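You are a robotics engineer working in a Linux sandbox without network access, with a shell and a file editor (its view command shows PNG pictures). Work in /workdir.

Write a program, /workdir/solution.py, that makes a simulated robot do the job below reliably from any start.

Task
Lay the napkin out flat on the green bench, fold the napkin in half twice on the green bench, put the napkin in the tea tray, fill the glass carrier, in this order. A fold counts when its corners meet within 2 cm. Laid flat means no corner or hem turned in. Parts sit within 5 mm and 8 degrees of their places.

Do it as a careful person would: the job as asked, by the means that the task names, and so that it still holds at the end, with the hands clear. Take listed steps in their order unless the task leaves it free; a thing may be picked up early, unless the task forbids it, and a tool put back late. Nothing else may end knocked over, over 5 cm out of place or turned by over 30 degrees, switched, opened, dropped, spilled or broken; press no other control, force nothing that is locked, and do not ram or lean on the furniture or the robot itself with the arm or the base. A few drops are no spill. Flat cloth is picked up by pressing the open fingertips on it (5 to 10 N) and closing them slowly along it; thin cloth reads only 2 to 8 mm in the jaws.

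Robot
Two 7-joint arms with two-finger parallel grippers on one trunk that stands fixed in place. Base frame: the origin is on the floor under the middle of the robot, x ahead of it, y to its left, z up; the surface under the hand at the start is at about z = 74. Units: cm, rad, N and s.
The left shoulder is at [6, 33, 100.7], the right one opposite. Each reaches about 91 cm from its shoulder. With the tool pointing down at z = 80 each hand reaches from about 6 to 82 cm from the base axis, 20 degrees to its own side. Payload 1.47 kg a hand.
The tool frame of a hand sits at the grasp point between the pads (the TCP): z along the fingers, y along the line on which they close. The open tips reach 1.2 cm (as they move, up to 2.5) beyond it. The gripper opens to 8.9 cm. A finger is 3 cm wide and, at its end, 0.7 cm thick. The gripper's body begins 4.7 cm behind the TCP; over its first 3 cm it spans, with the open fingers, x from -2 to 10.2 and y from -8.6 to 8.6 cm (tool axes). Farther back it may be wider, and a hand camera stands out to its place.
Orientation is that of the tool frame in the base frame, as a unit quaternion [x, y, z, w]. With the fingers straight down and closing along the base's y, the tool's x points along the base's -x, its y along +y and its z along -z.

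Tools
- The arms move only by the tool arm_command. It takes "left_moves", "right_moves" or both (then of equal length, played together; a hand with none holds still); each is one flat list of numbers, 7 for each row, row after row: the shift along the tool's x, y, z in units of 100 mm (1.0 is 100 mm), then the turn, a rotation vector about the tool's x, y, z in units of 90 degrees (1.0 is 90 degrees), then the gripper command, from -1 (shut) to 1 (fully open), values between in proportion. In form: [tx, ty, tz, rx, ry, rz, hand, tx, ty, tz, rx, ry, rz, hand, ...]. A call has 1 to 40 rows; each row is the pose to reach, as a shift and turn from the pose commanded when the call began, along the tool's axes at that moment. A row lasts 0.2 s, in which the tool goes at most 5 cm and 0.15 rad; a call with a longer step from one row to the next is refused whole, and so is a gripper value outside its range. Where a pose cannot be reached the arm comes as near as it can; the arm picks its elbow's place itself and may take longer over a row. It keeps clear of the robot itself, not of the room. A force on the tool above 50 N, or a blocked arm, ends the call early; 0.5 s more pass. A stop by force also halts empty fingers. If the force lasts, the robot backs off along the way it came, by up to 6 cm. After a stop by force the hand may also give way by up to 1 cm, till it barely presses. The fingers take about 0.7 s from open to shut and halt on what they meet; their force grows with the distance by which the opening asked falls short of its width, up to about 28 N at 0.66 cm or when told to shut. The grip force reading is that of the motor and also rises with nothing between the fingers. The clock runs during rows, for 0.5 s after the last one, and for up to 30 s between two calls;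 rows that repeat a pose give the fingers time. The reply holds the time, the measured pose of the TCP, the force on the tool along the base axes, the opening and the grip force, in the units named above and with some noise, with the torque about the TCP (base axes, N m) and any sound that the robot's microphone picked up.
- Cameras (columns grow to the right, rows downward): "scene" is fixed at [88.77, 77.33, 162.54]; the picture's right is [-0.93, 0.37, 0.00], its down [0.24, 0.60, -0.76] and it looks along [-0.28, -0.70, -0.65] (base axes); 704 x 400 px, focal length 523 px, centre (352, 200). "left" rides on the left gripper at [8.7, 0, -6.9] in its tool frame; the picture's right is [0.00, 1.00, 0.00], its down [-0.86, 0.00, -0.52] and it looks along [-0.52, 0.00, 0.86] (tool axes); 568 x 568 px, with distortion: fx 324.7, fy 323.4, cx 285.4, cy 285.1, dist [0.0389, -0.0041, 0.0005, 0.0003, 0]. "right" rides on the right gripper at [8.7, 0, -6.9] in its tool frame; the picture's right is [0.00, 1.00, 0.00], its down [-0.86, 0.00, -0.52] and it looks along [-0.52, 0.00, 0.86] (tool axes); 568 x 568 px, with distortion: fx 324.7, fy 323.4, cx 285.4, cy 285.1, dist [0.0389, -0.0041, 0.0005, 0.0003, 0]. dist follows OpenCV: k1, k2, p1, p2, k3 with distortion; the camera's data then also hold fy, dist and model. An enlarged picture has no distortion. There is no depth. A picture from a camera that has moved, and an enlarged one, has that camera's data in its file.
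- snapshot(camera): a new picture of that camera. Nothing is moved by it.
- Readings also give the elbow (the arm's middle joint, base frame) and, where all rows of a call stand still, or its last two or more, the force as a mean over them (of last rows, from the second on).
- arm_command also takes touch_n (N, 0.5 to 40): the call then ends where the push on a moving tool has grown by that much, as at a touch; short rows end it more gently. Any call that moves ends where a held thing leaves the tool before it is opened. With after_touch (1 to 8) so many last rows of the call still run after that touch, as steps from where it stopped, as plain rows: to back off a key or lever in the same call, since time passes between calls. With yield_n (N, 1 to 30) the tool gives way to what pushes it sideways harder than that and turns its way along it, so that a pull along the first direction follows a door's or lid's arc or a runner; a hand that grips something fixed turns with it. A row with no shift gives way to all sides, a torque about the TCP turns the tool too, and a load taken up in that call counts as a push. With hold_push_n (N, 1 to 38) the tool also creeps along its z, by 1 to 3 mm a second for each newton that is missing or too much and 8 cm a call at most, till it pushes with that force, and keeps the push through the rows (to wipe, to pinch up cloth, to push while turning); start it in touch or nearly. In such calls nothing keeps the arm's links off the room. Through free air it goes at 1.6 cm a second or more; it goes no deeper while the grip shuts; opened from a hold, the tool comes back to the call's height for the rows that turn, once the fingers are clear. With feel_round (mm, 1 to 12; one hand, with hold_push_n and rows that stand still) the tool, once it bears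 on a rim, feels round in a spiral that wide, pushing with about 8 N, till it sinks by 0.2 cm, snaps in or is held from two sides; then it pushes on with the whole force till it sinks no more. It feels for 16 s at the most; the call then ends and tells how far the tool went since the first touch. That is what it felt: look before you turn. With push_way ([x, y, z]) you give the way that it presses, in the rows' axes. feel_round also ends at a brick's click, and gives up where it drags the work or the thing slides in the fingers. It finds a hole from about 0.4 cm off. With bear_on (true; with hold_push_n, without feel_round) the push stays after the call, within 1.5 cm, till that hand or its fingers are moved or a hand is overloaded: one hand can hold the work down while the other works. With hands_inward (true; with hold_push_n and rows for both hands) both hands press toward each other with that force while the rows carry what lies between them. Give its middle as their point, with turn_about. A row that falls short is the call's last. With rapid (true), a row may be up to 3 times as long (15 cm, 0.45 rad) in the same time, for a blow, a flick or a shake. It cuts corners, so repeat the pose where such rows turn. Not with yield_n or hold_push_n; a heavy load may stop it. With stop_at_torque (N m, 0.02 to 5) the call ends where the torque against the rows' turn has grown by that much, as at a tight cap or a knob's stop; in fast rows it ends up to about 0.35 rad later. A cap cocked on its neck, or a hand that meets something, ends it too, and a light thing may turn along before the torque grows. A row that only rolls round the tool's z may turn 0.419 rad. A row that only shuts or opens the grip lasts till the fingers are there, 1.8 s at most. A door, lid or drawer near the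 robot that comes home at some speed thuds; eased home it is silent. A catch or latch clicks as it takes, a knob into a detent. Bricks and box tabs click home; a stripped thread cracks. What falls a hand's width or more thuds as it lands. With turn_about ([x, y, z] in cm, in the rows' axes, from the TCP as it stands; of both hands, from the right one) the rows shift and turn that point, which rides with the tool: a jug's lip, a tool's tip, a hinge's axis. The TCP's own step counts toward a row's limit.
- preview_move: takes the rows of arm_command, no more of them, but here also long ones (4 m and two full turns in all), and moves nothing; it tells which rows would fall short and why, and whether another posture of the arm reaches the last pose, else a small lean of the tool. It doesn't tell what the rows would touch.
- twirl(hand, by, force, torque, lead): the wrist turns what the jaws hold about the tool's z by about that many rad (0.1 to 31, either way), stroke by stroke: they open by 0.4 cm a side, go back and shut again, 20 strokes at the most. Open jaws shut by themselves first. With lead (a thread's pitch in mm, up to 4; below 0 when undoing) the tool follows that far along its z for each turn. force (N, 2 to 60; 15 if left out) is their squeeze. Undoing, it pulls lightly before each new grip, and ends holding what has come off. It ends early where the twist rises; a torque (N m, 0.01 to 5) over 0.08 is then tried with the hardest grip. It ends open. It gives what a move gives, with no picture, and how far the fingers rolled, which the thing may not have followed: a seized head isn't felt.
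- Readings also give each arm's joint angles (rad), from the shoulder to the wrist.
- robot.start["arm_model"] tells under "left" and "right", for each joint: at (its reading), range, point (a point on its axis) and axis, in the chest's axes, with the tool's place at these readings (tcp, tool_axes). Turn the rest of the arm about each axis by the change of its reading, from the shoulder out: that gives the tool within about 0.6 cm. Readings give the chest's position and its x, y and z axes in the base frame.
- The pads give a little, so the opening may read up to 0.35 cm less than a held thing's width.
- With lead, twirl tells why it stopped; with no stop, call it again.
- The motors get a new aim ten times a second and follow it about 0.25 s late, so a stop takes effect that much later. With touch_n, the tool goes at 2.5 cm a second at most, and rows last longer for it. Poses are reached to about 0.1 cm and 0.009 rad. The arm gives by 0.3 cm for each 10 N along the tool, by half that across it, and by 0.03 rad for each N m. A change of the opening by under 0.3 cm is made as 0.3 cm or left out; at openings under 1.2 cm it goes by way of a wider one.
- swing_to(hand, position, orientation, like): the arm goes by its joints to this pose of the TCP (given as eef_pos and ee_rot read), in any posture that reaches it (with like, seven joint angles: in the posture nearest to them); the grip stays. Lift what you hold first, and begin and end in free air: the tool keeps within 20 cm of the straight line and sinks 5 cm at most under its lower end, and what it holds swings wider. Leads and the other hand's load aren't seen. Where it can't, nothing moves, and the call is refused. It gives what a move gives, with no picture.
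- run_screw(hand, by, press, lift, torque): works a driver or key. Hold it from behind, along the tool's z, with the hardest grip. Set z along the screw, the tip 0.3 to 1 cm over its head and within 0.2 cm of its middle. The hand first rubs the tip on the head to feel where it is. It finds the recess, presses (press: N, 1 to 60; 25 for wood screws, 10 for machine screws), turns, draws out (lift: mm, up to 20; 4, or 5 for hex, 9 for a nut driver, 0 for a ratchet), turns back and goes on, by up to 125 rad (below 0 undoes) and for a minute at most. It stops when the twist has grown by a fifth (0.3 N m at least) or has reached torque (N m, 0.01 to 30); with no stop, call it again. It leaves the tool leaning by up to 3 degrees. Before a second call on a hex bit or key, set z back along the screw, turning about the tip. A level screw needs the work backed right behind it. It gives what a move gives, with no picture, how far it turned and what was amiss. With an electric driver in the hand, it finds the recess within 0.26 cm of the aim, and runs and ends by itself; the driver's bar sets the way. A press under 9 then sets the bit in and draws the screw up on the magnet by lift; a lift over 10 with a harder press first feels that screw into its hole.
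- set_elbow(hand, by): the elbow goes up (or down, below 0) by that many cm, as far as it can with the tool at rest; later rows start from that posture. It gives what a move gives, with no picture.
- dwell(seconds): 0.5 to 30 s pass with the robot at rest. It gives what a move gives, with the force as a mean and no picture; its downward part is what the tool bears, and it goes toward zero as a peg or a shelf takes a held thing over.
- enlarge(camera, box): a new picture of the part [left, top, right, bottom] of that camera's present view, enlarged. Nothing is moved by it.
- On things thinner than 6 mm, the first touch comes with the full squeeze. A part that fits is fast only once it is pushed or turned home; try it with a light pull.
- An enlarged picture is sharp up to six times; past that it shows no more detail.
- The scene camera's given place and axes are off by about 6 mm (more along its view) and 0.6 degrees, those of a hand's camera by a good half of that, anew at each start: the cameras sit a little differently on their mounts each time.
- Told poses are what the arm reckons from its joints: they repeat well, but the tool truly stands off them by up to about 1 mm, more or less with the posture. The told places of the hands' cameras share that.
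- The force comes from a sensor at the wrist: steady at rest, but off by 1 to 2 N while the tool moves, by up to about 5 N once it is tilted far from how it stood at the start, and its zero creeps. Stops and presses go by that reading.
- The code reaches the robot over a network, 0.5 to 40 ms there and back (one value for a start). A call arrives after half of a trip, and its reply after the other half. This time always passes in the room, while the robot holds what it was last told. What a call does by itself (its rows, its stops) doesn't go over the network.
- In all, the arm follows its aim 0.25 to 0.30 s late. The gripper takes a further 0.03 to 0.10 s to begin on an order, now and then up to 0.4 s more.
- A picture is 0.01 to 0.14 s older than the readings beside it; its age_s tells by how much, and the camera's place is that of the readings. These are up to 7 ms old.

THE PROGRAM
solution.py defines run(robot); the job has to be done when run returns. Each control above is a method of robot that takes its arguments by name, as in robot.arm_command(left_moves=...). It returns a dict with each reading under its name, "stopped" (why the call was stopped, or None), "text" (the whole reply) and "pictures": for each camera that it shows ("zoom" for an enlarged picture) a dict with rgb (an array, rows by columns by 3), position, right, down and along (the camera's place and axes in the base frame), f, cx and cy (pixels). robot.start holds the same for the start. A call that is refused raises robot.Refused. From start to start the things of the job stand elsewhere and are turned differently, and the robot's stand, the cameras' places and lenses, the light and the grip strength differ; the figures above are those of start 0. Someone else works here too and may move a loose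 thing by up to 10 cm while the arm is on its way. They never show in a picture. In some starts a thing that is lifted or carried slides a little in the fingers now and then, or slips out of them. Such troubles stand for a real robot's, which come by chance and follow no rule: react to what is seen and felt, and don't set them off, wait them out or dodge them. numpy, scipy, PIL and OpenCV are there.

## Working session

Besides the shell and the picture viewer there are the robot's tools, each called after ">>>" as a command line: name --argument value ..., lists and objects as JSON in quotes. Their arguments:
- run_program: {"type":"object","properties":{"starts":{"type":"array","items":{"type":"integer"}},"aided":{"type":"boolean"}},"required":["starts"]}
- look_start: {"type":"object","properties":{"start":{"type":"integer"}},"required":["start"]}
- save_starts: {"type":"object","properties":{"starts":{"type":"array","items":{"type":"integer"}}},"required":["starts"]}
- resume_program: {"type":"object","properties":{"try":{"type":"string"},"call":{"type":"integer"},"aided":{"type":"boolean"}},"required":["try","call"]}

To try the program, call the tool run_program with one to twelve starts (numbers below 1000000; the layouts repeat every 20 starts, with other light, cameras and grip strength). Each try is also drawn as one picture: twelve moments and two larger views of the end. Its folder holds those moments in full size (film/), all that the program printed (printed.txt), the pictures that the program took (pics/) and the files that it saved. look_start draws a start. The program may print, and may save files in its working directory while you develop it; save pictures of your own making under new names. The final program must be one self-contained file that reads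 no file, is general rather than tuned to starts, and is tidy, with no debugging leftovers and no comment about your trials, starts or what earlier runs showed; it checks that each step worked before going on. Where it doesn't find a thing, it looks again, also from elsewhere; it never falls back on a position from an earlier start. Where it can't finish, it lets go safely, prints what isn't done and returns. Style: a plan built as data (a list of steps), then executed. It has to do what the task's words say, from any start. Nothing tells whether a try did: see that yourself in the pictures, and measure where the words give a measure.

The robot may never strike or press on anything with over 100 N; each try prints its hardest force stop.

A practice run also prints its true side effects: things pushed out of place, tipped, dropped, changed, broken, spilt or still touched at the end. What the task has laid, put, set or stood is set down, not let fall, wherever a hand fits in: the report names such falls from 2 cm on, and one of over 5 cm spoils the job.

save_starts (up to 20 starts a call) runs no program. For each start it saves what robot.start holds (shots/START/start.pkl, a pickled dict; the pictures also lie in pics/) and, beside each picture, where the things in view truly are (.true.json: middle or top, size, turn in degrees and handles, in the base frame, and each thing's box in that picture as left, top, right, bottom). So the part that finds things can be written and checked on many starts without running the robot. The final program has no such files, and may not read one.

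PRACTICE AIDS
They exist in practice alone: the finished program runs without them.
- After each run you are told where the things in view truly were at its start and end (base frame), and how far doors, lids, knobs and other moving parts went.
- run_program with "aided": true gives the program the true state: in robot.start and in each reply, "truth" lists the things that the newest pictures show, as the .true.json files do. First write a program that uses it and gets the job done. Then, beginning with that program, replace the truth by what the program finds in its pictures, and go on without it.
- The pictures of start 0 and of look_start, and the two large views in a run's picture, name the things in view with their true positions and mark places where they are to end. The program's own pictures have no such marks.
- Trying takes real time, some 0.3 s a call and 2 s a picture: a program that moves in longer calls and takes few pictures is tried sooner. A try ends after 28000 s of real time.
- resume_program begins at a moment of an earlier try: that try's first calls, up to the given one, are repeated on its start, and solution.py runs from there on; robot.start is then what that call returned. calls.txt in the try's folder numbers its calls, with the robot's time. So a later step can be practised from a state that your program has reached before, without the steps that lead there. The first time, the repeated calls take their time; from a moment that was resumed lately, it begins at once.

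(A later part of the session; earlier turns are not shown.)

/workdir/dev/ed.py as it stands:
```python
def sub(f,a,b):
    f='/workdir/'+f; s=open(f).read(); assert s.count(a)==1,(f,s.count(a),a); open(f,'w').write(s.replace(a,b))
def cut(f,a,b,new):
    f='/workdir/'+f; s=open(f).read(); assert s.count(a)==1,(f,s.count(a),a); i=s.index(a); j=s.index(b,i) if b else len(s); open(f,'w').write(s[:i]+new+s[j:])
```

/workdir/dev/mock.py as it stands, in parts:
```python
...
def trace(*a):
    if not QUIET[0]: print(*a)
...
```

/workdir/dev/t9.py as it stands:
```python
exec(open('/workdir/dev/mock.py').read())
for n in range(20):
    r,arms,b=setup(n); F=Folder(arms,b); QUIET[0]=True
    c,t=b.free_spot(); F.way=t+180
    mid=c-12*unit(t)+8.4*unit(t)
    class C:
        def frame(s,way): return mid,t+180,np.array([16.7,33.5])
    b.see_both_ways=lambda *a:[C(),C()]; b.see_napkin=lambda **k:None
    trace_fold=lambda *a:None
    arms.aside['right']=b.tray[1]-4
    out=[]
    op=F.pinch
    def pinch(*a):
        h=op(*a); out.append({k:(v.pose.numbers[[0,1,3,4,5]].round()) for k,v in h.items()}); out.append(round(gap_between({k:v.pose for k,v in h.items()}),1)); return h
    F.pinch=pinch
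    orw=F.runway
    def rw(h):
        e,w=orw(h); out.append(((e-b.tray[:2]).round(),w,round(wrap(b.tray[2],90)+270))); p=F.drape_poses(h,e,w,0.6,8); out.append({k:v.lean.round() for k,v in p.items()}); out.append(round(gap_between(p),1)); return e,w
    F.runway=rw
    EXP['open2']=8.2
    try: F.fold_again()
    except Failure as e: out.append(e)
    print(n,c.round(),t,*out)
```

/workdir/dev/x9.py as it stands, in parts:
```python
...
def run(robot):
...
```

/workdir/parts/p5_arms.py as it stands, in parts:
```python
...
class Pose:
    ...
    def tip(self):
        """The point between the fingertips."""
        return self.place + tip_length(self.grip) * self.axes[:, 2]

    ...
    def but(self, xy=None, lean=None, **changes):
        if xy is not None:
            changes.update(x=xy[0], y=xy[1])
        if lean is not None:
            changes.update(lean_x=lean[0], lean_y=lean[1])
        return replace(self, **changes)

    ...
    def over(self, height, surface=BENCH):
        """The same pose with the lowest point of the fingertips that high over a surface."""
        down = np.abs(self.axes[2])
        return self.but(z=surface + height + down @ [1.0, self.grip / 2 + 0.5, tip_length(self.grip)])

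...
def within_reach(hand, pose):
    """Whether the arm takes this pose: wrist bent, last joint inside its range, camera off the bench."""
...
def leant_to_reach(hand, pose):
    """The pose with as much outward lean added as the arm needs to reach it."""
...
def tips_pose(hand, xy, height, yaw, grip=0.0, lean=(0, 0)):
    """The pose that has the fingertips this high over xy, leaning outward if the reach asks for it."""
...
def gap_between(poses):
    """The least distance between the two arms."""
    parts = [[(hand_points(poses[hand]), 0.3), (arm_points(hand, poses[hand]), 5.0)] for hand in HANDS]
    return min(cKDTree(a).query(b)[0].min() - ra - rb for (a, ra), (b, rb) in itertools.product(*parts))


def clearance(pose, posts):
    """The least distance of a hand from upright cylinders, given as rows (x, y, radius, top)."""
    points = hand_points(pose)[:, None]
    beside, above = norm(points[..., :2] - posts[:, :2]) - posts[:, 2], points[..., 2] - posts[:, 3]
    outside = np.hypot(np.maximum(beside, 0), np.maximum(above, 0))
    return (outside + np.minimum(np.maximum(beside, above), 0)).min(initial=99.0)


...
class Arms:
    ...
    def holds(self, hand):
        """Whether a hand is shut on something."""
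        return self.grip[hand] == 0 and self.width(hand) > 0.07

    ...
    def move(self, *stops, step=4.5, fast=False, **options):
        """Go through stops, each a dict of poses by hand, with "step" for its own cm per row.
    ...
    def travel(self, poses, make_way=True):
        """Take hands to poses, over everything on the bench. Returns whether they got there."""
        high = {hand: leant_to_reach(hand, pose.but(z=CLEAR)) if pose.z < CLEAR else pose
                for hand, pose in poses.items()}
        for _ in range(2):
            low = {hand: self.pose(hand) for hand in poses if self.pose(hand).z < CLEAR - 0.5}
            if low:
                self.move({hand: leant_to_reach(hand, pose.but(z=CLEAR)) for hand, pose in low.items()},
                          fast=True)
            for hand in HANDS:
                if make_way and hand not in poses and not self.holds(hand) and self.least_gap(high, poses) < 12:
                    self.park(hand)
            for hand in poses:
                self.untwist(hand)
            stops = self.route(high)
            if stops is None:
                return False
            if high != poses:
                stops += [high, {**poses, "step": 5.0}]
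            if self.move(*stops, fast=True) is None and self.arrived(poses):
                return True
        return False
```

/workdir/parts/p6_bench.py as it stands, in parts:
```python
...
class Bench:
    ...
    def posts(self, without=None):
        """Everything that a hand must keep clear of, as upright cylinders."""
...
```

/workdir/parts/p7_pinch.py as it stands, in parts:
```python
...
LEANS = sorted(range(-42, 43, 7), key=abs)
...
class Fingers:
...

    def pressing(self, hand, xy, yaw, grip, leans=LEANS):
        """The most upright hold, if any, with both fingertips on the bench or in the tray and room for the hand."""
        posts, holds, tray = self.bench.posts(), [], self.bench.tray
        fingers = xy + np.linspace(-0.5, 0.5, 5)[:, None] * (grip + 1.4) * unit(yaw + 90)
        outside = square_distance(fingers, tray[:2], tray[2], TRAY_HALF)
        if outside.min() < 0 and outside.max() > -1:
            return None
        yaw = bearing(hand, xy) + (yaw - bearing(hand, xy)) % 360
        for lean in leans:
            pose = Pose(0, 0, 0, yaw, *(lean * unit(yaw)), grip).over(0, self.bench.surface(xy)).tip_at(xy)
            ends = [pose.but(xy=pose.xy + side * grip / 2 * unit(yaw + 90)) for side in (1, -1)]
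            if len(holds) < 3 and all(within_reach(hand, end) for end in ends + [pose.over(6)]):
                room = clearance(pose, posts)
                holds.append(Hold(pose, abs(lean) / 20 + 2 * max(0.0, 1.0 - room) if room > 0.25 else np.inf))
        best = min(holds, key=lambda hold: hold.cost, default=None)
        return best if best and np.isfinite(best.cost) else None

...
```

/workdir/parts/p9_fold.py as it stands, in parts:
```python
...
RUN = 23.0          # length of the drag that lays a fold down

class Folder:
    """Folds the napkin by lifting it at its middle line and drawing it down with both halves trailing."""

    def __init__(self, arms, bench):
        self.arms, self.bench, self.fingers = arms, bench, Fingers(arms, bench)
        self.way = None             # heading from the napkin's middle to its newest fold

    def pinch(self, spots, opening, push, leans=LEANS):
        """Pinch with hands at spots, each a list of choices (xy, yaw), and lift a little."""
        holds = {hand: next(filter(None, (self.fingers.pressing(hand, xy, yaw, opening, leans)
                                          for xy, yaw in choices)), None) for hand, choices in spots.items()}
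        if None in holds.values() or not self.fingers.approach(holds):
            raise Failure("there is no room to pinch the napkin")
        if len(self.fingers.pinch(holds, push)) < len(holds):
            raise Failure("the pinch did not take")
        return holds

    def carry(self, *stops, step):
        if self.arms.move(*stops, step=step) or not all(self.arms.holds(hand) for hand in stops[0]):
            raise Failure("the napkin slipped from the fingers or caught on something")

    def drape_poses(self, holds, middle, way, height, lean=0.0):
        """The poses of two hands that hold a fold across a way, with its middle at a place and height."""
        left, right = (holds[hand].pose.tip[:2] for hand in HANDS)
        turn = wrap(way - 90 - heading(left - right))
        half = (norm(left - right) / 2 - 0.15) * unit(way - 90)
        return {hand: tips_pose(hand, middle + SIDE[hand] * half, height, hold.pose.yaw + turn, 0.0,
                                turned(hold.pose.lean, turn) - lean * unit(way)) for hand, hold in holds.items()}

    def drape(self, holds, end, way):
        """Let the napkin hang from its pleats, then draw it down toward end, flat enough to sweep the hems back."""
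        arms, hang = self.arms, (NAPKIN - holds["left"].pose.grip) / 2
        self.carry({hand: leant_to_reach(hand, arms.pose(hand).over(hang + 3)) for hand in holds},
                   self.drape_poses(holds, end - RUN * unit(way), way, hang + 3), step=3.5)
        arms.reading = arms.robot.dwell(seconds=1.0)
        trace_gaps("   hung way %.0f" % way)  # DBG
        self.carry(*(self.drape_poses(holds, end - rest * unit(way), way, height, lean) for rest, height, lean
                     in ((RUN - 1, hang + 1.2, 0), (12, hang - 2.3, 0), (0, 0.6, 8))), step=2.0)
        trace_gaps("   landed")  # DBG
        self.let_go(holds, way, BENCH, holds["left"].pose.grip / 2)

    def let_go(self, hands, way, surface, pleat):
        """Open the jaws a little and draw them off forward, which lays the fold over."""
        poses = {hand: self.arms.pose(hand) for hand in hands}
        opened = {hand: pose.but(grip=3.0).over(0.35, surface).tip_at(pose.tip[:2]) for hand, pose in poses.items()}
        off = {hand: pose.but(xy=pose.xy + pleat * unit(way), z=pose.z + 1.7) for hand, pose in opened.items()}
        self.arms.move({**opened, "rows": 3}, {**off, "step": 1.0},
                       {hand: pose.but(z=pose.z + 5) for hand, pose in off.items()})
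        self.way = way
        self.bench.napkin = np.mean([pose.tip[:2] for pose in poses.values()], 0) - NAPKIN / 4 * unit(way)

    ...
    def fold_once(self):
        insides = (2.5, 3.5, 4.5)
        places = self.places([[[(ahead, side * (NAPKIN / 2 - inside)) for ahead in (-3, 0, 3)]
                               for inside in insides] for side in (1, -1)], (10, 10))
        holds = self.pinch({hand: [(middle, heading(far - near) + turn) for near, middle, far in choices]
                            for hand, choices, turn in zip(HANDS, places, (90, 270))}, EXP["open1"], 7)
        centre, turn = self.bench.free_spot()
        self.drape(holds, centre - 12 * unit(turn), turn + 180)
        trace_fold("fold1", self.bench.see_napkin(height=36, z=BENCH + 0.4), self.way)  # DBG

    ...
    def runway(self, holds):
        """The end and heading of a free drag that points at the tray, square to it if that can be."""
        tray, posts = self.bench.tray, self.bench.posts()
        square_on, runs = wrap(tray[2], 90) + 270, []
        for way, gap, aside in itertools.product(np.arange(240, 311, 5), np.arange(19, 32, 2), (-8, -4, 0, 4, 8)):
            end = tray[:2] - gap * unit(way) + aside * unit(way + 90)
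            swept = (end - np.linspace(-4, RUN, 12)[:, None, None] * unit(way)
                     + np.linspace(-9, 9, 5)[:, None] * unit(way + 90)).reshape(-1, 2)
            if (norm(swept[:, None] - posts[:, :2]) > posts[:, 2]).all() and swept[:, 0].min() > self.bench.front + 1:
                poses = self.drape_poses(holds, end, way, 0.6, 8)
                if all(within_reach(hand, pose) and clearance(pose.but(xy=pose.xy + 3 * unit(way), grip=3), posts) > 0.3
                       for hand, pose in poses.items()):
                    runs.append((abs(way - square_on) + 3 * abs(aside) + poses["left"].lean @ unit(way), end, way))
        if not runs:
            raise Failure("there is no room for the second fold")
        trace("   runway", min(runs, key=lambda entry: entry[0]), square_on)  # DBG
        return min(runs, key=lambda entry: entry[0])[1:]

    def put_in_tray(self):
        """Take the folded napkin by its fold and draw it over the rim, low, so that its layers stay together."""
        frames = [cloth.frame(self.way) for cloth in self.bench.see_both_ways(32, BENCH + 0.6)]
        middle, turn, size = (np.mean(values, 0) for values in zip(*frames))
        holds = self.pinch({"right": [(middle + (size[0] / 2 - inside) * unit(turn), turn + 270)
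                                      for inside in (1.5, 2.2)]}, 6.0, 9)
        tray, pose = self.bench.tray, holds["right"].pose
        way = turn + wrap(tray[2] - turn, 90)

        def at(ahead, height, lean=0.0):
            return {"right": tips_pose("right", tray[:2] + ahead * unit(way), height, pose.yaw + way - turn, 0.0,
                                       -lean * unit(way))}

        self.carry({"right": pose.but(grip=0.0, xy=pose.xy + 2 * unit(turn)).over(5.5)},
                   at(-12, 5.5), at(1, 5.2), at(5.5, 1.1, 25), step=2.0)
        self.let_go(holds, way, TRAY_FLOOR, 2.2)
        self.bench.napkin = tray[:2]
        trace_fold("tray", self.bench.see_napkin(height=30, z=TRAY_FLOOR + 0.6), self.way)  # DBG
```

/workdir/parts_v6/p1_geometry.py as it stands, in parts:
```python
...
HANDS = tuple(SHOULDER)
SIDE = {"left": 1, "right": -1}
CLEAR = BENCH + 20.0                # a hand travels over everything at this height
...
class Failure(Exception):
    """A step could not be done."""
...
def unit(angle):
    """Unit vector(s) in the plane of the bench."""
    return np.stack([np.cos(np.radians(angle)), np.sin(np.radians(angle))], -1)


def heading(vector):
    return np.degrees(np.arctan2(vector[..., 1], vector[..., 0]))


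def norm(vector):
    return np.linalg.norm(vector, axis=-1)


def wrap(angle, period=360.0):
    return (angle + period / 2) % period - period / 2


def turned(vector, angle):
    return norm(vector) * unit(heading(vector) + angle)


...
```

```bash
cd /workdir && ls runs | tail -3; ls runs/$(ls runs | tail -1) | head -3; cat > /tmp/e.py <<'E'
exec(open('/workdir/dev/ed.py').read())
sub('parts/p5_arms.py','''def clearance(pose, posts):''','''def leant_apart(poses):
    """Poses with the wrists leant to their own sides, as far as is needed to keep the arms apart."""
    for extra in range(0, 36, 4):
        leant = {hand: leant_to_reach(hand, pose.but(lean_y=pose.lean_y - extra * SIDE[hand]))
                 for hand, pose in poses.items()}
        if len(poses) < 2 or gap_between(leant) > 6:
            break
    return leant


def clearance(pose, posts):''')
sub('parts/p5_arms.py','''        high = {hand: leant_to_reach(hand, pose.but(z=CLEAR)) if pose.z < CLEAR else pose
                for hand, pose in poses.items()}
''','''        high = poses
        if any(pose.z < CLEAR for pose in poses.values()):
            high = leant_apart({hand: pose.but(z=max(pose.z, CLEAR)) for hand, pose in poses.items()})
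''')
sub('parts/p5_arms.py','''                self.move({hand: leant_to_reach(hand, pose.but(z=CLEAR)) for hand, pose in low.items()},
                          fast=True)
''','''                self.move(leant_apart({hand: pose.but(z=CLEAR) for hand, pose in low.items()}), fast=True)
''')
cut('parts/p9_fold.py','''        return {hand: tips_pose(hand, middle + SIDE[hand] * half''','''    def drape(self, holds''','''        for extra in range(0, 44, 4):
            poses = {hand: tips_pose(hand, middle + SIDE[hand] * half, height, hold.pose.yaw + turn, 0.0,
                                     turned(hold.pose.lean, turn) - lean * unit(way) - (0, extra * (hand == "left")))
                     for hand, hold in holds.items()}
            if within_reach("left", poses["left"]) and gap_between(poses) > 4.5:
                break
        return poses

''')
sub('parts/p9_fold.py','''        self.carry({hand: leant_to_reach(hand, arms.pose(hand).over(hang + 3)) for hand in holds},
''','''        left, right = (holds[hand].pose.tip[:2] for hand in HANDS)
        self.carry(self.drape_poses(holds, (left + right) / 2, heading(left - right) + 90, hang + 3),
''')
sub('parts/p9_fold.py','''                       {hand: pose.but(z=pose.z + 5) for hand, pose in off.items()})''','''                       leant_apart({hand: pose.but(z=pose.z + 5) for hand, pose in off.items()}))''')
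E
python3 /tmp/e.py && python3 dev/build.py dev dev/x9.py && sed -i 's/    out=\[\]/    out=[]; arms.park("left"); arms.travel({"right":b.view_pose("right",mid,36,270)})/' dev/t9.py && python3 dev/t9.py 2>&1 | sed 's/array//g; s/np.float64//g; s/np.int64//g' | cut -c1-330
```

```text
027_start61
027_start62
027_start63
calls.txt
d01_top.jpg
d02_aim.jpg
1777 lines
      (out of model reach) left [ 68.56  -1.41  91.99 -25.    22.66 -50.57   0.  ]
0 [ 50. -19.] 0.0 {'left': ([ 40., -19.,   0.,  25.,   0.]), 'right': ([ 53., -19., 180., -25.,   0.])} 7.0 (([12., 26.]), (245), 243) {'left': ([29., -6.]), 'right': ([-9., 18.])} 6.3
1 [ 50. -14.] 8.0 {'left': ([ 40., -15.,   8.,  25.,   3.]), 'right': ([ 53., -14., 188., -25.,  -3.])} 5.8 (([-6., 24.]), (285), 275) {'left': ([22., 14.]), 'right': ([-26.,   1.])} 4.7
2 [ 49. -13.] 6.0 {'left': ([ 39., -14.,   6.,  25.,   3.]), 'right': ([ 52., -13., 186., -25.,  -3.])} 7.0 (([-4., 23.]), (280), 293) {'left': ([23., 12.]), 'right': ([-26.,   4.])} 7.8
3 [ 49. -20.] 0.0 {'left': ([ 39., -20.,   0.,  25.,   0.]), 'right': ([ 52., -20., 180., -25.,   0.])} 7.5 (([-2., 27.]), (275), 275) {'left': ([24., 10.]), 'right': ([-26.,   6.])} 8.2
4 [ 49. -25.] 0.0 {'left': ([ 39., -25.,   0.,  25.,   0.]), 'right': ([ 52., -25., 180., -25.,   0.])} 7.2 (([ 2., 27.]), (265), 264) {'left': ([29.,  1.]), 'right': ([-24.,  10.])} 5.2
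5 [ 49. -15.] 0.0 {'left': ([ 39., -15.,   0.,  25.,   0.]), 'right': ([ 52., -15., 180., -25.,   0.])} 8.2 (([ 0., 19.]), (270), 270) {'left': ([25.,  8.]), 'right': ([-25.,   8.])} 5.6
6 [ 50. -30.] 0.0 there is no room to pinch the napkin
7 [ 49. -28.] 0.0 {'left': ([ 39., -28.,   0.,  25.,   0.]), 'right': ([ 52., -28., 180., -25.,   0.])} 7.0 (([ 8., 28.]), (255), 254) {'left': ([26.,  1.]), 'right': ([-22.,  14.])} 5.4
8 [ 49. -19.] 0.0 {'left': ([ 39., -19.,   0.,  25.,   0.]), 'right': ([ 52., -19., 180., -25.,   0.])} 7.6 (([ 0., 21.]), (270), 272) {'left': ([25.,  8.]), 'right': ([-25.,   8.])} 8.2
9 [ 49. -24.] 0.0 {'left': ([ 39., -24.,   0.,  25.,   0.]), 'right': ([ 52., -24., 180., -25.,   0.])} 7.2 (([ 0., 25.]), (270), 271) {'left': ([25.,  8.]), 'right': ([-25.,   8.])} 7.8
10 [ 49. -15.] 0.0 {'left': ([ 39., -15.,   0.,  25.,   0.]), 'right': ([ 52., -15., 180., -25.,   0.])} 8.2 (([-6., 24.]), (285), 283) {'left': ([22., 14.]), 'right': ([-26.,   1.])} 6.5
11 [ 50. -17.] 0.0 {'left': ([ 40., -17.,   0.,  25.,   0.]), 'right': ([ 53., -17., 180., -25.,   0.])} 7.3 (([-6., 24.]), (285), 288) {'left': ([24., 11.]), 'right': ([-26.,   1.])} 6.0
12 [ 50. -15.] 0.0 {'left': ([ 40., -15.,   0.,  25.,   0.]), 'right': ([ 53., -15., 180., -25.,   0.])} 7.6 (([-5., 20.]), (285), 284) {'left': ([28.,  4.]), 'right': ([-26.,   1.])} 5.1
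13 [ 49. -14.] 0.0 {'left': ([ 39., -14.,   0.,  25.,   0.]), 'right': ([ 52., -14., 180., -25.,   0.])} 8.3 (([ 4., 21.]), (260), 261) {'left': ([26.,  4.]), 'right': ([-23.,  12.])} 7.1
14 [ 50. -27.] 0.0 {'left': ([ 40., -27.,   0.,  25.,   0.]), 'right': ([ 53., -27., 180., -25.,   0.])} 6.3 (([-7., 26.]), (285), 284) {'left': ([28., -1.]), 'right': ([-26.,   1.])} 8.3
15 [ 52. -14.] -2.0 {'left': ([ 42., -14.,  -2.,  25.,  -1.]), 'right': ([ 55., -14., 178., -25.,   1.])} 7.4 (([ 3., 19.]), (260), 260) {'left': ([26.,  4.]), 'right': ([-23.,  12.])} 5.9
      (out of model reach) left [ 57.07   4.9   92.05 -10.    24.62 -44.34   0.  ]
16 [ 50. -13.] -2.0 {'left': ([ 40., -13.,  -2.,  25.,  -1.]), 'right': ([ 53., -13., 178., -25.,   1.])} 8.3 (([ 4., 25.]), (260), 261) {'left': ([26., -4.]), 'right': ([-19.,  13.])} 5.1
      (out of model reach) left [ 59.98  -1.46  91.99 -25.    22.66 -50.57   0.  ]
17 [ 49. -13.] 0.0 {'left': ([ 39., -13.,   0.,  25.,   0.]), 'right': ([ 52., -13., 180., -25.,   0.])} 8.5 (([ 9., 19.]), (245), 247) {'left': ([26., -3.]), 'right': ([-19.,  18.])} 6.7
      (out of model reach) left [ 55.51   8.01  92.05 -10.    24.62 -44.34   0.  ]
18 [ 50. -15.] 0.0 {'left': ([ 40., -15.,   0.,  25.,   0.]), 'right': ([ 53., -15., 180., -25.,   0.])} 7.5 (([ 5., 31.]), (260), 259) {'left': ([26., -0.]), 'right': ([-21.,  13.])} 4.8
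19 [ 49. -32.] 0.0 there is no room to pinch the napkin
```

```bash
cd /workdir && cat > /tmp/e.py <<'E'
exec(open('/workdir/dev/ed.py').read())
sub('parts/p7_pinch.py','def pressing(self, hand, xy, yaw, grip, leans=LEANS):','def pressing(self, hand, xy, yaw, grip, leans=LEANS, play=2.0):')
sub('parts/p7_pinch.py','side * grip / 2 * unit(yaw + 90)) for side','side * play * unit(yaw + 90)) for side')
sub('parts/p9_fold.py','''xy, yaw, opening, leans)''','''xy, yaw, opening, leans, 0.0)''')
sub('parts/p9_fold.py','centre - 12 * unit(turn)','centre - 14 * unit(turn)')
sub('parts/p9_fold.py','for extra in range(0, 44, 4):','for extra in range(0, 36, 4):')
sub('parts/p9_fold.py','''            if within_reach("left", poses["left"]) and gap_between(poses) > 4.5:
                break
        return poses
''','''            if are_workable(poses):
                break
        return poses
''')
sub('parts/p9_fold.py','''class Folder:''','''def are_workable(poses):
    return all(within_reach(*entry) for entry in poses.items()) and gap_between(poses) > 4.5


class Folder:''')
cut('parts/p9_fold.py','''        square_on, runs = wrap(tray[2], 90) + 270, []''','''    def put_in_tray(self):''','''        square_on = wrap(tray[2], 90) + 270
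        runs = itertools.product(np.arange(245, 301, 5), np.arange(19, 34, 2), np.arange(-12, 13, 3))
        for way, gap, aside in sorted(runs, key=lambda run: abs(run[0] - square_on) + abs(run[1] - 25) + 2 * abs(run[2])):
            end = tray[:2] - gap * unit(way) + aside * unit(way + 90)
            swept = (end - np.linspace(-4, RUN, 12)[:, None, None] * unit(way)
                     + np.linspace(-9, 9, 5)[:, None] * unit(way + 90)).reshape(-1, 2)
            if (norm(swept[:, None] - posts[:, :2]) > posts[:, 2]).all() and swept[:, 0].min() > self.bench.front + 1:
                stops = [self.drape_poses(holds, end + ahead * unit(way), way, height, lean)
                         for ahead, height, lean in ((3, 0.6, 8), (-RUN, 17, 0))]
                if (all(map(are_workable, stops)) and norm(stops[1]["left"].lean) < 42
                        and all(clearance(pose.but(grip=3.0), posts) > 0.3 for pose in stops[0].values())):
                    trace("   runway", way, gap, aside, square_on)  # DBG
                    return end, way
        raise Failure("there is no room for the second fold")

''')
E
python3 /tmp/e.py && python3 dev/build.py dev dev/x9.py && time python3 dev/t9.py 2>&1 | sed 's/array//g; s/np.float64//g; s/np.int64//g' | cut -c1-330
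```

```text
1781 lines
0 [ 50. -19.] 0.0 {'left': ([ 40., -19.,   0.,  25.,   0.]), 'right': ([ 53., -19., 180., -25.,   0.])} 7.0 (([ 6., 22.]), (255), 243) {'left': ([ 26., -11.]), 'right': ([-20.,  14.])} 5.3
1 [ 50. -14.] 8.0 {'left': ([ 40., -15.,   8.,  25.,   3.]), 'right': ([ 53., -14., 188., -25.,  -3.])} 5.8 (([-2., 25.]), (275), 275) {'left': ([24., -6.]), 'right': ([-26.,   6.])} 5.6
2 [ 49. -13.] 6.0 {'left': ([ 39., -14.,   6.,  25.,   3.]), 'right': ([ 52., -13., 186., -25.,  -3.])} 7.0 (([-4., 25.]), (280), 293) {'left': ([23., 12.]), 'right': ([-26.,   4.])} 7.8
3 [ 49. -20.] 0.0 {'left': ([ 39., -20.,   0.,  25.,   0.]), 'right': ([ 52., -20., 180., -25.,   0.])} 7.5 (([-2., 25.]), (275), 275) {'left': ([25.,  8.]), 'right': ([-26.,   6.])} 8.3
4 [ 49. -25.] 0.0 {'left': ([ 39., -25.,   0.,  25.,   0.]), 'right': ([ 52., -25., 180., -25.,   0.])} 7.2 (([ 2., 25.]), (265), 264) {'left': ([31., -3.]), 'right': ([-24.,  10.])} 6.3
5 [ 49. -15.] 0.0 {'left': ([ 39., -15.,   0.,  25.,   0.]), 'right': ([ 52., -15., 180., -25.,   0.])} 8.2 (([ 0., 25.]), (270), 270) {'left': ([25.,  8.]), 'right': ([-25.,   8.])} 5.8
6 [ 50. -30.] 0.0 {'left': ([ 40., -30.,   0.,  25.,   0.]), 'right': ([ 53., -30., 180., -25.,   0.])} 6.3 (([-4., 25.]), (280), 292) {'left': ([ 37., -17.]), 'right': ([-26.,   4.])} 8.3
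7 [ 49. -28.] 0.0 {'left': ([ 39., -28.,   0.,  25.,   0.]), 'right': ([ 52., -28., 180., -25.,   0.])} 7.0 (([ 6., 24.]), (255), 254) {'left': ([30., -6.]), 'right': ([-22.,  14.])} 8.1
8 [ 49. -19.] 0.0 {'left': ([ 39., -19.,   0.,  25.,   0.]), 'right': ([ 52., -19., 180., -25.,   0.])} 7.6 (([ 0., 25.]), (270), 272) {'left': ([25.,  8.]), 'right': ([-25.,   8.])} 8.2
9 [ 49. -24.] 0.0 {'left': ([ 39., -24.,   0.,  25.,   0.]), 'right': ([ 52., -24., 180., -25.,   0.])} 7.2 (([ 0., 25.]), (270), 271) {'left': ([25.,  8.]), 'right': ([-25.,   8.])} 7.8
10 [ 49. -15.] 0.0 {'left': ([ 39., -15.,   0.,  25.,   0.]), 'right': ([ 52., -15., 180., -25.,   0.])} 8.2 (([-6., 24.]), (285), 283) {'left': ([22., 14.]), 'right': ([-26.,   1.])} 6.5
11 [ 50. -17.] 0.0 {'left': ([ 40., -17.,   0.,  25.,   0.]), 'right': ([ 53., -17., 180., -25.,   0.])} 7.3 (([-6., 24.]), (285), 288) {'left': ([24., 11.]), 'right': ([-26.,   1.])} 6.0
12 [ 50. -15.] 0.0 {'left': ([ 40., -15.,   0.,  25.,   0.]), 'right': ([ 53., -15., 180., -25.,   0.])} 7.6 (([-6., 24.]), (285), 284) {'left': ([ 22., -10.]), 'right': ([-26.,   1.])} 5.3
13 [ 49. -14.] 0.0 {'left': ([ 39., -14.,   0.,  25.,   0.]), 'right': ([ 52., -14., 180., -25.,   0.])} 8.3 (([ 4., 25.]), (260), 261) {'left': ([26.,  4.]), 'right': ([-23.,  12.])} 7.5
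14 [ 50. -27.] 0.0 {'left': ([ 40., -27.,   0.,  25.,   0.]), 'right': ([ 53., -27., 180., -25.,   0.])} 6.3 (([-6., 24.]), (285), 284) {'left': ([30., -6.]), 'right': ([-26.,   1.])} 8.3
15 [ 52. -14.] -2.0 {'left': ([ 42., -14.,  -2.,  25.,  -1.]), 'right': ([ 55., -14., 178., -25.,   1.])} 7.4 (([ 4., 25.]), (260), 260) {'left': ([26.,  4.]), 'right': ([-23.,  12.])} 6.5
16 [ 50. -13.] -2.0 {'left': ([ 40., -13.,  -2.,  25.,  -1.]), 'right': ([ 53., -13., 178., -25.,   1.])} 8.3 (([ 2., 25.]), (265), 261) {'left': ([26., -6.]), 'right': ([-22.,  11.])} 5.3
17 [ 49. -13.] 0.0 {'left': ([ 39., -13.,   0.,  25.,   0.]), 'right': ([ 52., -13., 180., -25.,   0.])} 8.5 (([ 4., 25.]), (260), 247) {'left': ([26.,  4.]), 'right': ([-23.,  12.])} 5.5
18 [ 50. -15.] 0.0 {'left': ([ 40., -15.,   0.,  25.,   0.]), 'right': ([ 53., -15., 180., -25.,   0.])} 7.5 (([ 4., 25.]), (260), 259) {'left': ([26., -4.]), 'right': ([-23.,  12.])} 4.7
19 [ 49. -32.] 0.0 {'left': ([ 39., -32.,   0.,  25.,   0.]), 'right': ([ 52., -32., 180., -25.,   0.])} 6.9 (([-2., 25.]), (275), 274) {'left': ([ 36., -19.]), 'right': ([-26.,   6.])} 8.3
real	0m6.307s
user	0m6.438s
sys	0m0.060s
```

>>> run_program --starts '[64,66,67,68,69,71,72,74,76,77,79,80]' --aided true

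```text
start 64: the program ran to its end; ended at 587 s after 330 calls; force stops 0; side effects: none; picture: runs/028_start64/film.png
truly, at the start (base frame, cm): napkin middle [47.0, -25.0, 76.1], its own corners [[48.4, -23.5, 74.1], [37.5, -30.2, 74.6], [41.4, -22.5, 75.2], [48.2, -27.6, 78.9]], 17% lying open; green bench top [64.8, -24.8, 74.0], turned -90.0 degrees; tea tray top [48.7, -57.6, 74.4], turned -96.0 degrees; glass carrier middle [56.2, 4.8, 80.7], turned -124.0 degrees; chai glass middle [30.8, -2.5, 78.0], turned -102.0 degrees; chai glass middle [33.7, 9.2, 78.0], turned -56.0 degrees; chai glass middle [40.4, 0.6, 78.0], turned -94.0 degrees; chai glass middle [42.4, 9.8, 78.0], turned -95.0 degrees; tea tray middle [48.7, -57.6, 75.1], turned -96.0 degrees
truly, at the end (base frame, cm): napkin middle [48.4, -57.3, 74.8], its own corners [[55.0, -47.1, 75.2], [55.2, -49.7, 74.5], [58.2, -50.8, 74.5], [56.6, -49.6, 74.9]], 29% lying open; green bench top [64.8, -24.8, 74.0], turned -90.0 degrees; tea tray top [49.4, -57.5, 74.4], turned -98.0 degrees; glass carrier middle [56.2, 4.8, 80.7], turned -124.0 degrees; chai glass middle [33.7, 9.2, 78.0], turned -56.0 degrees; chai glass middle [40.4, 0.6, 78.0], turned -94.0 degrees; chai glass middle [42.4, 9.8, 78.0], turned -95.0 degrees; tea tray middle [49.4, -57.5, 75.1], turned -98.0 degrees

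start 66: the program ran to its end; ended at 504 s after 283 calls; force stops 0; side effects: none; picture: runs/028_start66/film.png
truly, at the start (base frame, cm): napkin middle [52.0, -30.0, 76.1], its own corners [[53.4, -28.6, 74.1], [42.5, -35.2, 74.6], [46.4, -27.6, 75.2], [53.2, -32.6, 78.9]], 17% lying open; green bench top [69.8, -29.8, 74.0], turned -90.0 degrees; tea tray top [49.8, -63.3, 74.4], turned -68.0 degrees; glass carrier middle [60.7, -3.4, 80.7], turned -80.0 degrees; chai glass middle [38.9, -6.8, 78.0], turned -82.0 degrees; chai glass middle [37.1, 1.5, 78.0], turned -79.0 degrees; chai glass middle [47.6, -5.2, 78.0], turned -92.0 degrees; chai glass middle [47.8, 4.2, 78.0], turned -98.0 degrees; tea tray middle [49.8, -63.3, 75.1], turned -68.0 degrees
truly, at the end (base frame, cm): napkin middle [49.7, -64.3, 74.8], its own corners [[55.7, -53.4, 74.5], [53.9, -53.6, 74.5], [53.3, -53.9, 74.5], [55.3, -55.2, 74.9]], 26% lying open; green bench top [69.8, -29.8, 74.0], turned -90.0 degrees; tea tray top [49.8, -63.3, 74.4], turned -68.0 degrees; glass carrier middle [60.7, -3.4, 80.7], turned -80.0 degrees; chai glass middle [38.7, -6.1, 78.0], turned -84.0 degrees; chai glass middle [37.1, 1.5, 78.0], turned -79.0 degrees; chai glass middle [47.6, -5.2, 78.0], turned -92.0 degrees; chai glass middle [47.8, 4.2, 78.0], turned -98.0 degrees; tea tray middle [49.8, -63.3, 75.1], turned -68.0 degrees

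start 67: the program ran to its end; ended at 486 s after 265 calls; force stops 0; side effects: none; picture: runs/028_start67/film.png
truly, at the start (base frame, cm): napkin middle [42.0, -30.0, 76.1], its own corners [[43.4, -28.5, 74.1], [32.5, -35.2, 74.6], [36.4, -27.5, 75.2], [43.2, -32.6, 78.9]], 17% lying open; green bench top [59.8, -29.8, 74.0], turned -90.0 degrees; tea tray top [42.1, -59.7, 74.4], turned -106.0 degrees; glass carrier middle [49.5, 2.2, 80.7], turned -99.0 degrees; chai glass middle [27.9, -7.4, 78.0], turned -107.0 degrees; chai glass middle [27.3, 3.4, 78.0], turned -85.0 degrees; chai glass middle [36.2, -7.2, 78.0], turned -96.0 degrees; chai glass middle [35.8, 3.1, 78.0], turned -87.0 degrees; tea tray middle [42.1, -59.7, 75.1], turned -106.0 degrees
truly, at the end (base frame, cm): napkin middle [42.8, -59.3, 74.9], its own corners [[53.7, -53.7, 74.5], [52.1, -55.0, 74.6], [53.1, -53.7, 74.5], [52.3, -55.6, 74.7]], 27% lying open; green bench top [59.8, -29.8, 74.0], turned -90.0 degrees; tea tray top [41.8, -59.9, 74.4], turned -104.0 degrees; glass carrier middle [50.7, -4.0, 80.7], turned -99.0 degrees; chai glass middle [25.2, -5.3, 78.0], turned -127.0 degrees; chai glass middle [27.3, 3.4, 78.0], turned -85.0 degrees; chai glass middle [33.6, -3.6, 76.4], turned -77.0 degrees; chai glass middle [35.8, 3.1, 78.0], turned -87.0 degrees; tea tray middle [41.8, -59.9, 75.1], turned -104.0 degrees

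start 68: the program ran to its end; ended at 586 s after 315 calls; force stops 1, the hardest at 53 N; side effects: none; picture: runs/028_start68/film.png
truly, at the start (base frame, cm): napkin middle [42.0, -20.0, 76.1], its own corners [[43.4, -18.6, 74.1], [32.5, -25.2, 74.6], [36.4, -17.6, 75.2], [43.2, -22.6, 78.9]], 17% lying open; green bench top [59.8, -19.8, 74.0], turned -90.0 degrees; tea tray top [40.8, -49.7, 74.4], turned -88.0 degrees; glass carrier middle [51.5, 6.3, 80.7], turned -108.0 degrees; chai glass middle [26.7, 2.4, 78.0], turned -63.0 degrees; chai glass middle [26.6, 14.1, 78.0], turned -68.0 degrees; chai glass middle [36.2, 1.6, 78.0], turned -100.0 degrees; chai glass middle [38.0, 13.0, 78.0], turned -68.0 degrees; tea tray middle [40.8, -49.7, 75.1], turned -88.0 degrees
truly, at the end (base frame, cm): napkin middle [41.0, -49.8, 74.8], its own corners [[50.8, -44.0, 74.5], [49.3, -41.7, 74.5], [49.1, -40.5, 74.7], [47.4, -43.8, 74.7]], 28% lying open; green bench top [59.8, -19.8, 74.0], turned -90.0 degrees; tea tray top [40.8, -49.8, 74.4], turned -88.0 degrees; glass carrier middle [51.5, 6.3, 80.7], turned -108.0 degrees; chai glass middle [26.1, 2.9, 78.0], turned -65.0 degrees; chai glass middle [26.6, 14.1, 78.0], turned -68.0 degrees; chai glass middle [35.4, 5.7, 78.0], turned -106.0 degrees; chai glass middle [38.0, 13.0, 78.0], turned -68.0 degrees; tea tray middle [40.8, -49.8, 75.1], turned -88.0 degrees

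start 69: the program ran to its end; ended at 495 s after 279 calls; force stops 0; side effects: none; picture: runs/028_start69/film.png
truly, at the start (base frame, cm): napkin middle [42.0, -25.0, 76.1], its own corners [[43.4, -23.5, 74.1], [32.5, -30.2, 74.6], [36.4, -22.5, 75.2], [43.2, -27.6, 78.9]], 17% lying open; green bench top [59.8, -24.8, 74.0], turned -90.0 degrees; tea tray top [42.1, -54.4, 74.4], turned -89.0 degrees; glass carrier middle [51.4, 2.5, 80.7], turned -54.0 degrees; chai glass middle [25.8, -1.6, 78.0], turned -100.0 degrees; chai glass middle [29.4, 10.1, 78.0], turned -112.0 degrees; chai glass middle [36.7, 0.2, 78.0], turned -89.0 degrees; chai glass middle [37.6, 7.6, 78.0], turned -95.0 degrees; tea tray middle [42.1, -54.4, 75.1], turned -89.0 degrees
truly, at the end (base frame, cm): napkin middle [47.5, -22.8, 74.3], its own corners [[63.8, -5.7, 74.1], [63.4, -36.7, 74.1], [33.3, -35.5, 74.1], [31.9, -9.3, 74.2]], 86% lying open; green bench top [59.8, -24.8, 74.0], turned -90.0 degrees; tea tray top [42.2, -54.7, 74.4], turned -88.0 degrees; glass carrier middle [51.4, 2.5, 80.7], turned -54.0 degrees; chai glass middle [25.8, -1.6, 78.0], turned -100.0 degrees; chai glass middle [29.4, 10.1, 78.0], turned -112.0 degrees; chai glass middle [36.7, 0.2, 78.0], turned -89.0 degrees; chai glass middle [37.6, 7.6, 78.0], turned -95.0 degrees

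start 71: the program ran to its end; ended at 504 s after 271 calls; force stops 1, the hardest at 50 N; side effects: none; picture: runs/028_start71/film.png
truly, at the start (base frame, cm): napkin middle [52.0, -20.0, 76.1], its own corners [[53.4, -18.5, 74.1], [42.5, -25.2, 74.6], [46.4, -17.5, 75.2], [53.2, -22.6, 78.9]], 17% lying open; green bench top [69.8, -19.8, 74.0], turned -90.0 degrees; tea tray top [52.5, -49.2, 74.4], turned -72.0 degrees; glass carrier middle [61.0, 7.8, 80.7], turned -94.0 degrees; chai glass middle [36.4, 4.3, 78.0], turned -89.0 degrees; chai glass middle [39.2, 13.4, 78.0], turned -114.0 degrees; chai glass middle [48.0, 4.0, 78.0], turned -78.0 degrees; chai glass middle [49.0, 12.0, 78.0], turned -85.0 degrees; tea tray middle [52.5, -49.2, 75.1], turned -72.0 degrees
truly, at the end (base frame, cm): napkin middle [53.2, -25.7, 79.3], its own corners [[36.4, -38.0, 75.5], [56.9, -22.1, 77.4], [60.2, -17.9, 74.5], [56.4, -22.6, 85.5]], 17% lying open; green bench top [69.8, -19.8, 74.0], turned -90.0 degrees; tea tray top [52.4, -49.6, 74.4], turned -73.0 degrees; glass carrier middle [56.3, -23.0, 80.6], turned 16.0 degrees; chai glass middle [36.4, 4.3, 78.0], turned -89.0 degrees; chai glass middle [39.2, 13.4, 78.0], turned -114.0 degrees; chai glass middle [47.7, 6.3, 78.0], turned -78.0 degrees; chai glass middle [49.0, 12.0, 78.0], turned -85.0 degrees

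start 72: the program ran to its end; ended at 486 s after 276 calls; force stops 0; side effects: napkin is still touched; picture: runs/028_start72/film.png
truly, at the start (base frame, cm): napkin middle [52.0, -15.0, 76.1], its own corners [[53.4, -13.5, 74.1], [42.5, -20.2, 74.6], [46.4, -12.5, 75.2], [53.2, -17.6, 78.9]], 17% lying open; green bench top [69.8, -14.8, 74.0], turned -90.0 degrees; tea tray top [55.2, -47.4, 74.4], turned -76.0 degrees; glass carrier middle [60.9, 11.6, 80.7], turned -62.0 degrees; chai glass middle [39.7, 8.3, 78.0], turned -87.0 degrees; chai glass middle [36.4, 20.5, 78.0], turned -66.0 degrees; chai glass middle [47.0, 9.2, 78.0], turned -87.0 degrees; chai glass middle [47.0, 20.0, 78.0], turned -84.0 degrees; tea tray middle [55.2, -47.4, 75.1], turned -76.0 degrees
truly, at the end (base frame, cm): napkin middle [48.3, -16.0, 74.4], its own corners [[60.9, -10.1, 74.1], [62.0, -28.6, 75.1], [34.0, -32.4, 74.1], [33.2, -5.7, 75.5]], 75% lying open; green bench top [69.8, -14.8, 74.0], turned -90.0 degrees; tea tray top [54.4, -49.3, 74.4], turned -78.0 degrees; glass carrier middle [60.9, 11.6, 80.7], turned -62.0 degrees; chai glass middle [39.7, 8.3, 78.0], turned -87.0 degrees; chai glass middle [36.4, 20.5, 78.0], turned -66.0 degrees; chai glass middle [47.0, 9.2, 78.0], turned -87.0 degrees; chai glass middle [47.0, 20.0, 78.0], turned -84.0 degrees; tea tray middle [54.4, -49.3, 75.1], turned -78.0 degrees

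start 74: the program ran to its end; ended at 220 s after 151 calls; force stops 0; side effects: none; picture: runs/028_start74/film.png
truly, at the start (base frame, cm): napkin middle [42.0, -30.0, 76.1], its own corners [[43.4, -28.6, 74.1], [32.5, -35.2, 74.6], [36.4, -27.6, 75.2], [43.2, -32.6, 78.9]], 17% lying open; green bench top [59.8, -29.8, 74.0], turned -90.0 degrees; tea tray top [43.7, -59.8, 74.4], turned -76.0 degrees; glass carrier middle [52.4, -0.7, 80.7], turned -105.0 degrees; chai glass middle [29.4, -7.1, 78.0], turned -82.0 degrees; chai glass middle [30.0, 5.5, 78.0], turned -89.0 degrees; chai glass middle [37.0, -5.5, 78.0], turned -87.0 degrees; chai glass middle [39.3, 4.5, 78.0], turned -74.0 degrees; tea tray middle [43.7, -59.8, 75.1], turned -76.0 degrees
truly, at the end (base frame, cm): napkin middle [42.0, -30.0, 76.1], its own corners [[43.4, -28.6, 74.1], [32.5, -35.2, 74.6], [36.4, -27.6, 75.2], [43.2, -32.6, 78.9]], 17% lying open; green bench top [59.8, -29.8, 74.0], turned -90.0 degrees; tea tray top [43.7, -59.8, 74.4], turned -76.0 degrees; glass carrier middle [52.4, -0.7, 80.7], turned -105.0 degrees; chai glass middle [29.4, -7.1, 78.0], turned -82.0 degrees; chai glass middle [30.0, 5.5, 78.0], turned -89.0 degrees; chai glass middle [37.0, -5.5, 78.0], turned -87.0 degrees; chai glass middle [39.3, 4.5, 78.0], turned -74.0 degrees

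start 76: the program ran to its end; ended at 483 s after 303 calls; force stops 0; side effects: napkin is still touched; picture: runs/028_start76/film.png
truly, at the start (base frame, cm): napkin middle [52.0, -15.0, 76.1], its own corners [[53.4, -13.5, 74.1], [42.5, -20.2, 74.6], [46.4, -12.5, 75.2], [53.2, -17.6, 78.9]], 17% lying open; green bench top [69.8, -14.8, 74.0], turned -90.0 degrees; tea tray top [55.4, -45.1, 74.4], turned -99.0 degrees; glass carrier middle [61.9, 11.5, 80.7], turned -93.0 degrees; chai glass middle [37.0, 8.6, 78.0], turned -109.0 degrees; chai glass middle [38.1, 18.2, 78.0], turned -80.0 degrees; chai glass middle [48.5, 8.9, 78.0], turned -88.0 degrees; chai glass middle [46.4, 18.3, 78.0], turned -89.0 degrees; tea tray middle [55.4, -45.1, 75.1], turned -99.0 degrees
truly, at the end (base frame, cm): napkin middle [59.5, -15.7, 74.4], its own corners [[57.3, -33.5, 76.0], [47.2, -29.3, 74.1], [52.6, 1.9, 75.3], [53.2, -1.5, 74.7]], 54% lying open; green bench top [69.8, -14.8, 74.0], turned -90.0 degrees; glass carrier middle [61.8, 11.7, 80.7], turned -92.0 degrees; chai glass middle [37.1, 10.4, 78.0], turned -108.0 degrees; chai glass middle [38.1, 18.2, 78.0], turned -80.0 degrees; chai glass middle [48.5, 8.9, 78.0], turned -88.0 degrees; chai glass middle [46.4, 18.3, 78.0], turned -89.0 degrees; tea tray middle [55.1, -45.9, 75.1], turned -100.0 degrees

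start 77: the program ran to its end; ended at 491 s after 263 calls; force stops 0; side effects: none; picture: runs/028_start77/film.png
truly, at the start (base frame, cm): napkin middle [47.0, -15.0, 76.1], its own corners [[48.4, -13.5, 74.1], [37.5, -20.2, 74.6], [41.4, -12.5, 75.2], [48.2, -17.6, 78.9]], 17% lying open; green bench top [64.8, -14.8, 74.0], turned -90.0 degrees; tea tray top [47.5, -45.7, 74.4], turned -113.0 degrees; glass carrier middle [53.5, 11.9, 80.7], turned -92.0 degrees; chai glass middle [32.0, 8.5, 78.0], turned -93.0 degrees; chai glass middle [31.6, 19.5, 78.0], turned -90.0 degrees; chai glass middle [40.4, 7.6, 78.0], turned -89.0 degrees; chai glass middle [41.7, 19.9, 78.0], turned -86.0 degrees; tea tray middle [47.5, -45.7, 75.1], turned -113.0 degrees
truly, at the end (base frame, cm): napkin middle [49.1, -15.4, 74.2], its own corners [[32.9, 2.8, 74.6], [31.9, -31.2, 74.2], [64.6, -32.8, 74.4], [63.5, -2.2, 74.1]], 98% lying open; green bench top [64.8, -14.8, 74.0], turned -90.0 degrees; tea tray top [47.5, -45.7, 74.4], turned -113.0 degrees; glass carrier middle [53.5, 11.9, 80.7], turned -92.0 degrees; chai glass middle [31.5, 10.1, 78.0], turned -94.0 degrees; chai glass middle [31.6, 19.5, 78.0], turned -90.0 degrees; chai glass middle [41.5, 8.3, 78.0], turned -91.0 degrees; chai glass middle [41.7, 19.9, 78.0], turned -86.0 degrees

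start 79: the program ran to its end; ended at 499 s after 276 calls; force stops 0; side effects: none; picture: runs/028_start79/film.png
truly, at the start (base frame, cm): napkin middle [47.0, -30.0, 76.1], its own corners [[48.4, -28.6, 74.1], [37.5, -35.2, 74.6], [41.4, -27.6, 75.2], [48.2, -32.6, 78.9]], 17% lying open; green bench top [64.8, -29.8, 74.0], turned -90.0 degrees; tea tray top [47.9, -64.7, 74.4], turned -86.0 degrees; glass carrier middle [54.7, -3.3, 80.7], turned -78.0 degrees; chai glass middle [31.9, -6.6, 78.0], turned -82.0 degrees; chai glass middle [31.7, 4.0, 78.0], turned -64.0 degrees; chai glass middle [41.0, -8.7, 78.0], turned -113.0 degrees; chai glass middle [40.1, 0.1, 78.0], turned -88.0 degrees; tea tray middle [47.9, -64.7, 75.1], turned -86.0 degrees
truly, at the end (base frame, cm): napkin middle [47.6, -65.3, 74.9], its own corners [[54.9, -54.0, 74.5], [54.2, -57.4, 74.4], [56.0, -59.2, 74.6], [56.0, -57.6, 74.9]], 27% lying open; green bench top [64.8, -29.8, 74.0], turned -90.0 degrees; tea tray top [47.9, -64.7, 74.4], turned -86.0 degrees; glass carrier middle [54.7, -3.3, 80.7], turned -78.0 degrees; chai glass middle [29.8, -6.4, 78.0], turned -84.0 degrees; chai glass middle [40.9, -8.7, 78.0], turned -113.0 degrees; chai glass middle [40.1, 0.1, 78.0], turned -88.0 degrees; tea tray middle [47.9, -64.7, 75.1], turned -86.0 degrees

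start 80: the program ran to its end; ended at 506 s after 285 calls; force stops 0; side effects: none; picture: runs/028_start80/film.png
truly, at the start (base frame, cm): napkin middle [52.0, -20.0, 76.1], its own corners [[53.4, -18.5, 74.1], [42.5, -25.2, 74.6], [46.4, -17.5, 75.2], [53.2, -22.6, 78.9]], 17% lying open; green bench top [69.8, -19.8, 74.0], turned -90.0 degrees; tea tray top [52.7, -52.9, 74.4], turned -117.0 degrees; glass carrier middle [59.7, 10.3, 80.7], turned -94.0 degrees; chai glass middle [37.0, 4.2, 78.0], turned -87.0 degrees; chai glass middle [38.1, 15.0, 78.0], turned -108.0 degrees; chai glass middle [46.2, 1.4, 78.0], turned -57.0 degrees; chai glass middle [46.2, 10.1, 78.0], turned -86.0 degrees; tea tray middle [52.7, -52.9, 75.1], turned -117.0 degrees
truly, at the end (base frame, cm): napkin middle [52.9, -53.0, 74.9], its own corners [[64.1, -50.5, 74.6], [62.4, -48.4, 75.3], [64.1, -49.2, 74.8], [63.5, -50.0, 74.6]], 26% lying open; green bench top [69.8, -19.8, 74.0], turned -90.0 degrees; tea tray top [52.7, -52.9, 74.4], turned -117.0 degrees; glass carrier middle [59.7, 10.3, 80.7], turned -94.0 degrees; chai glass middle [37.0, 4.2, 78.0], turned -87.0 degrees; chai glass middle [38.1, 15.0, 78.0], turned -108.0 degrees; chai glass middle [46.2, 1.4, 78.0], turned -57.0 degrees; chai glass middle [46.2, 10.1, 78.0], turned -86.0 degrees; tea tray middle [52.7, -52.9, 75.1], turned -117.0 degrees
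```

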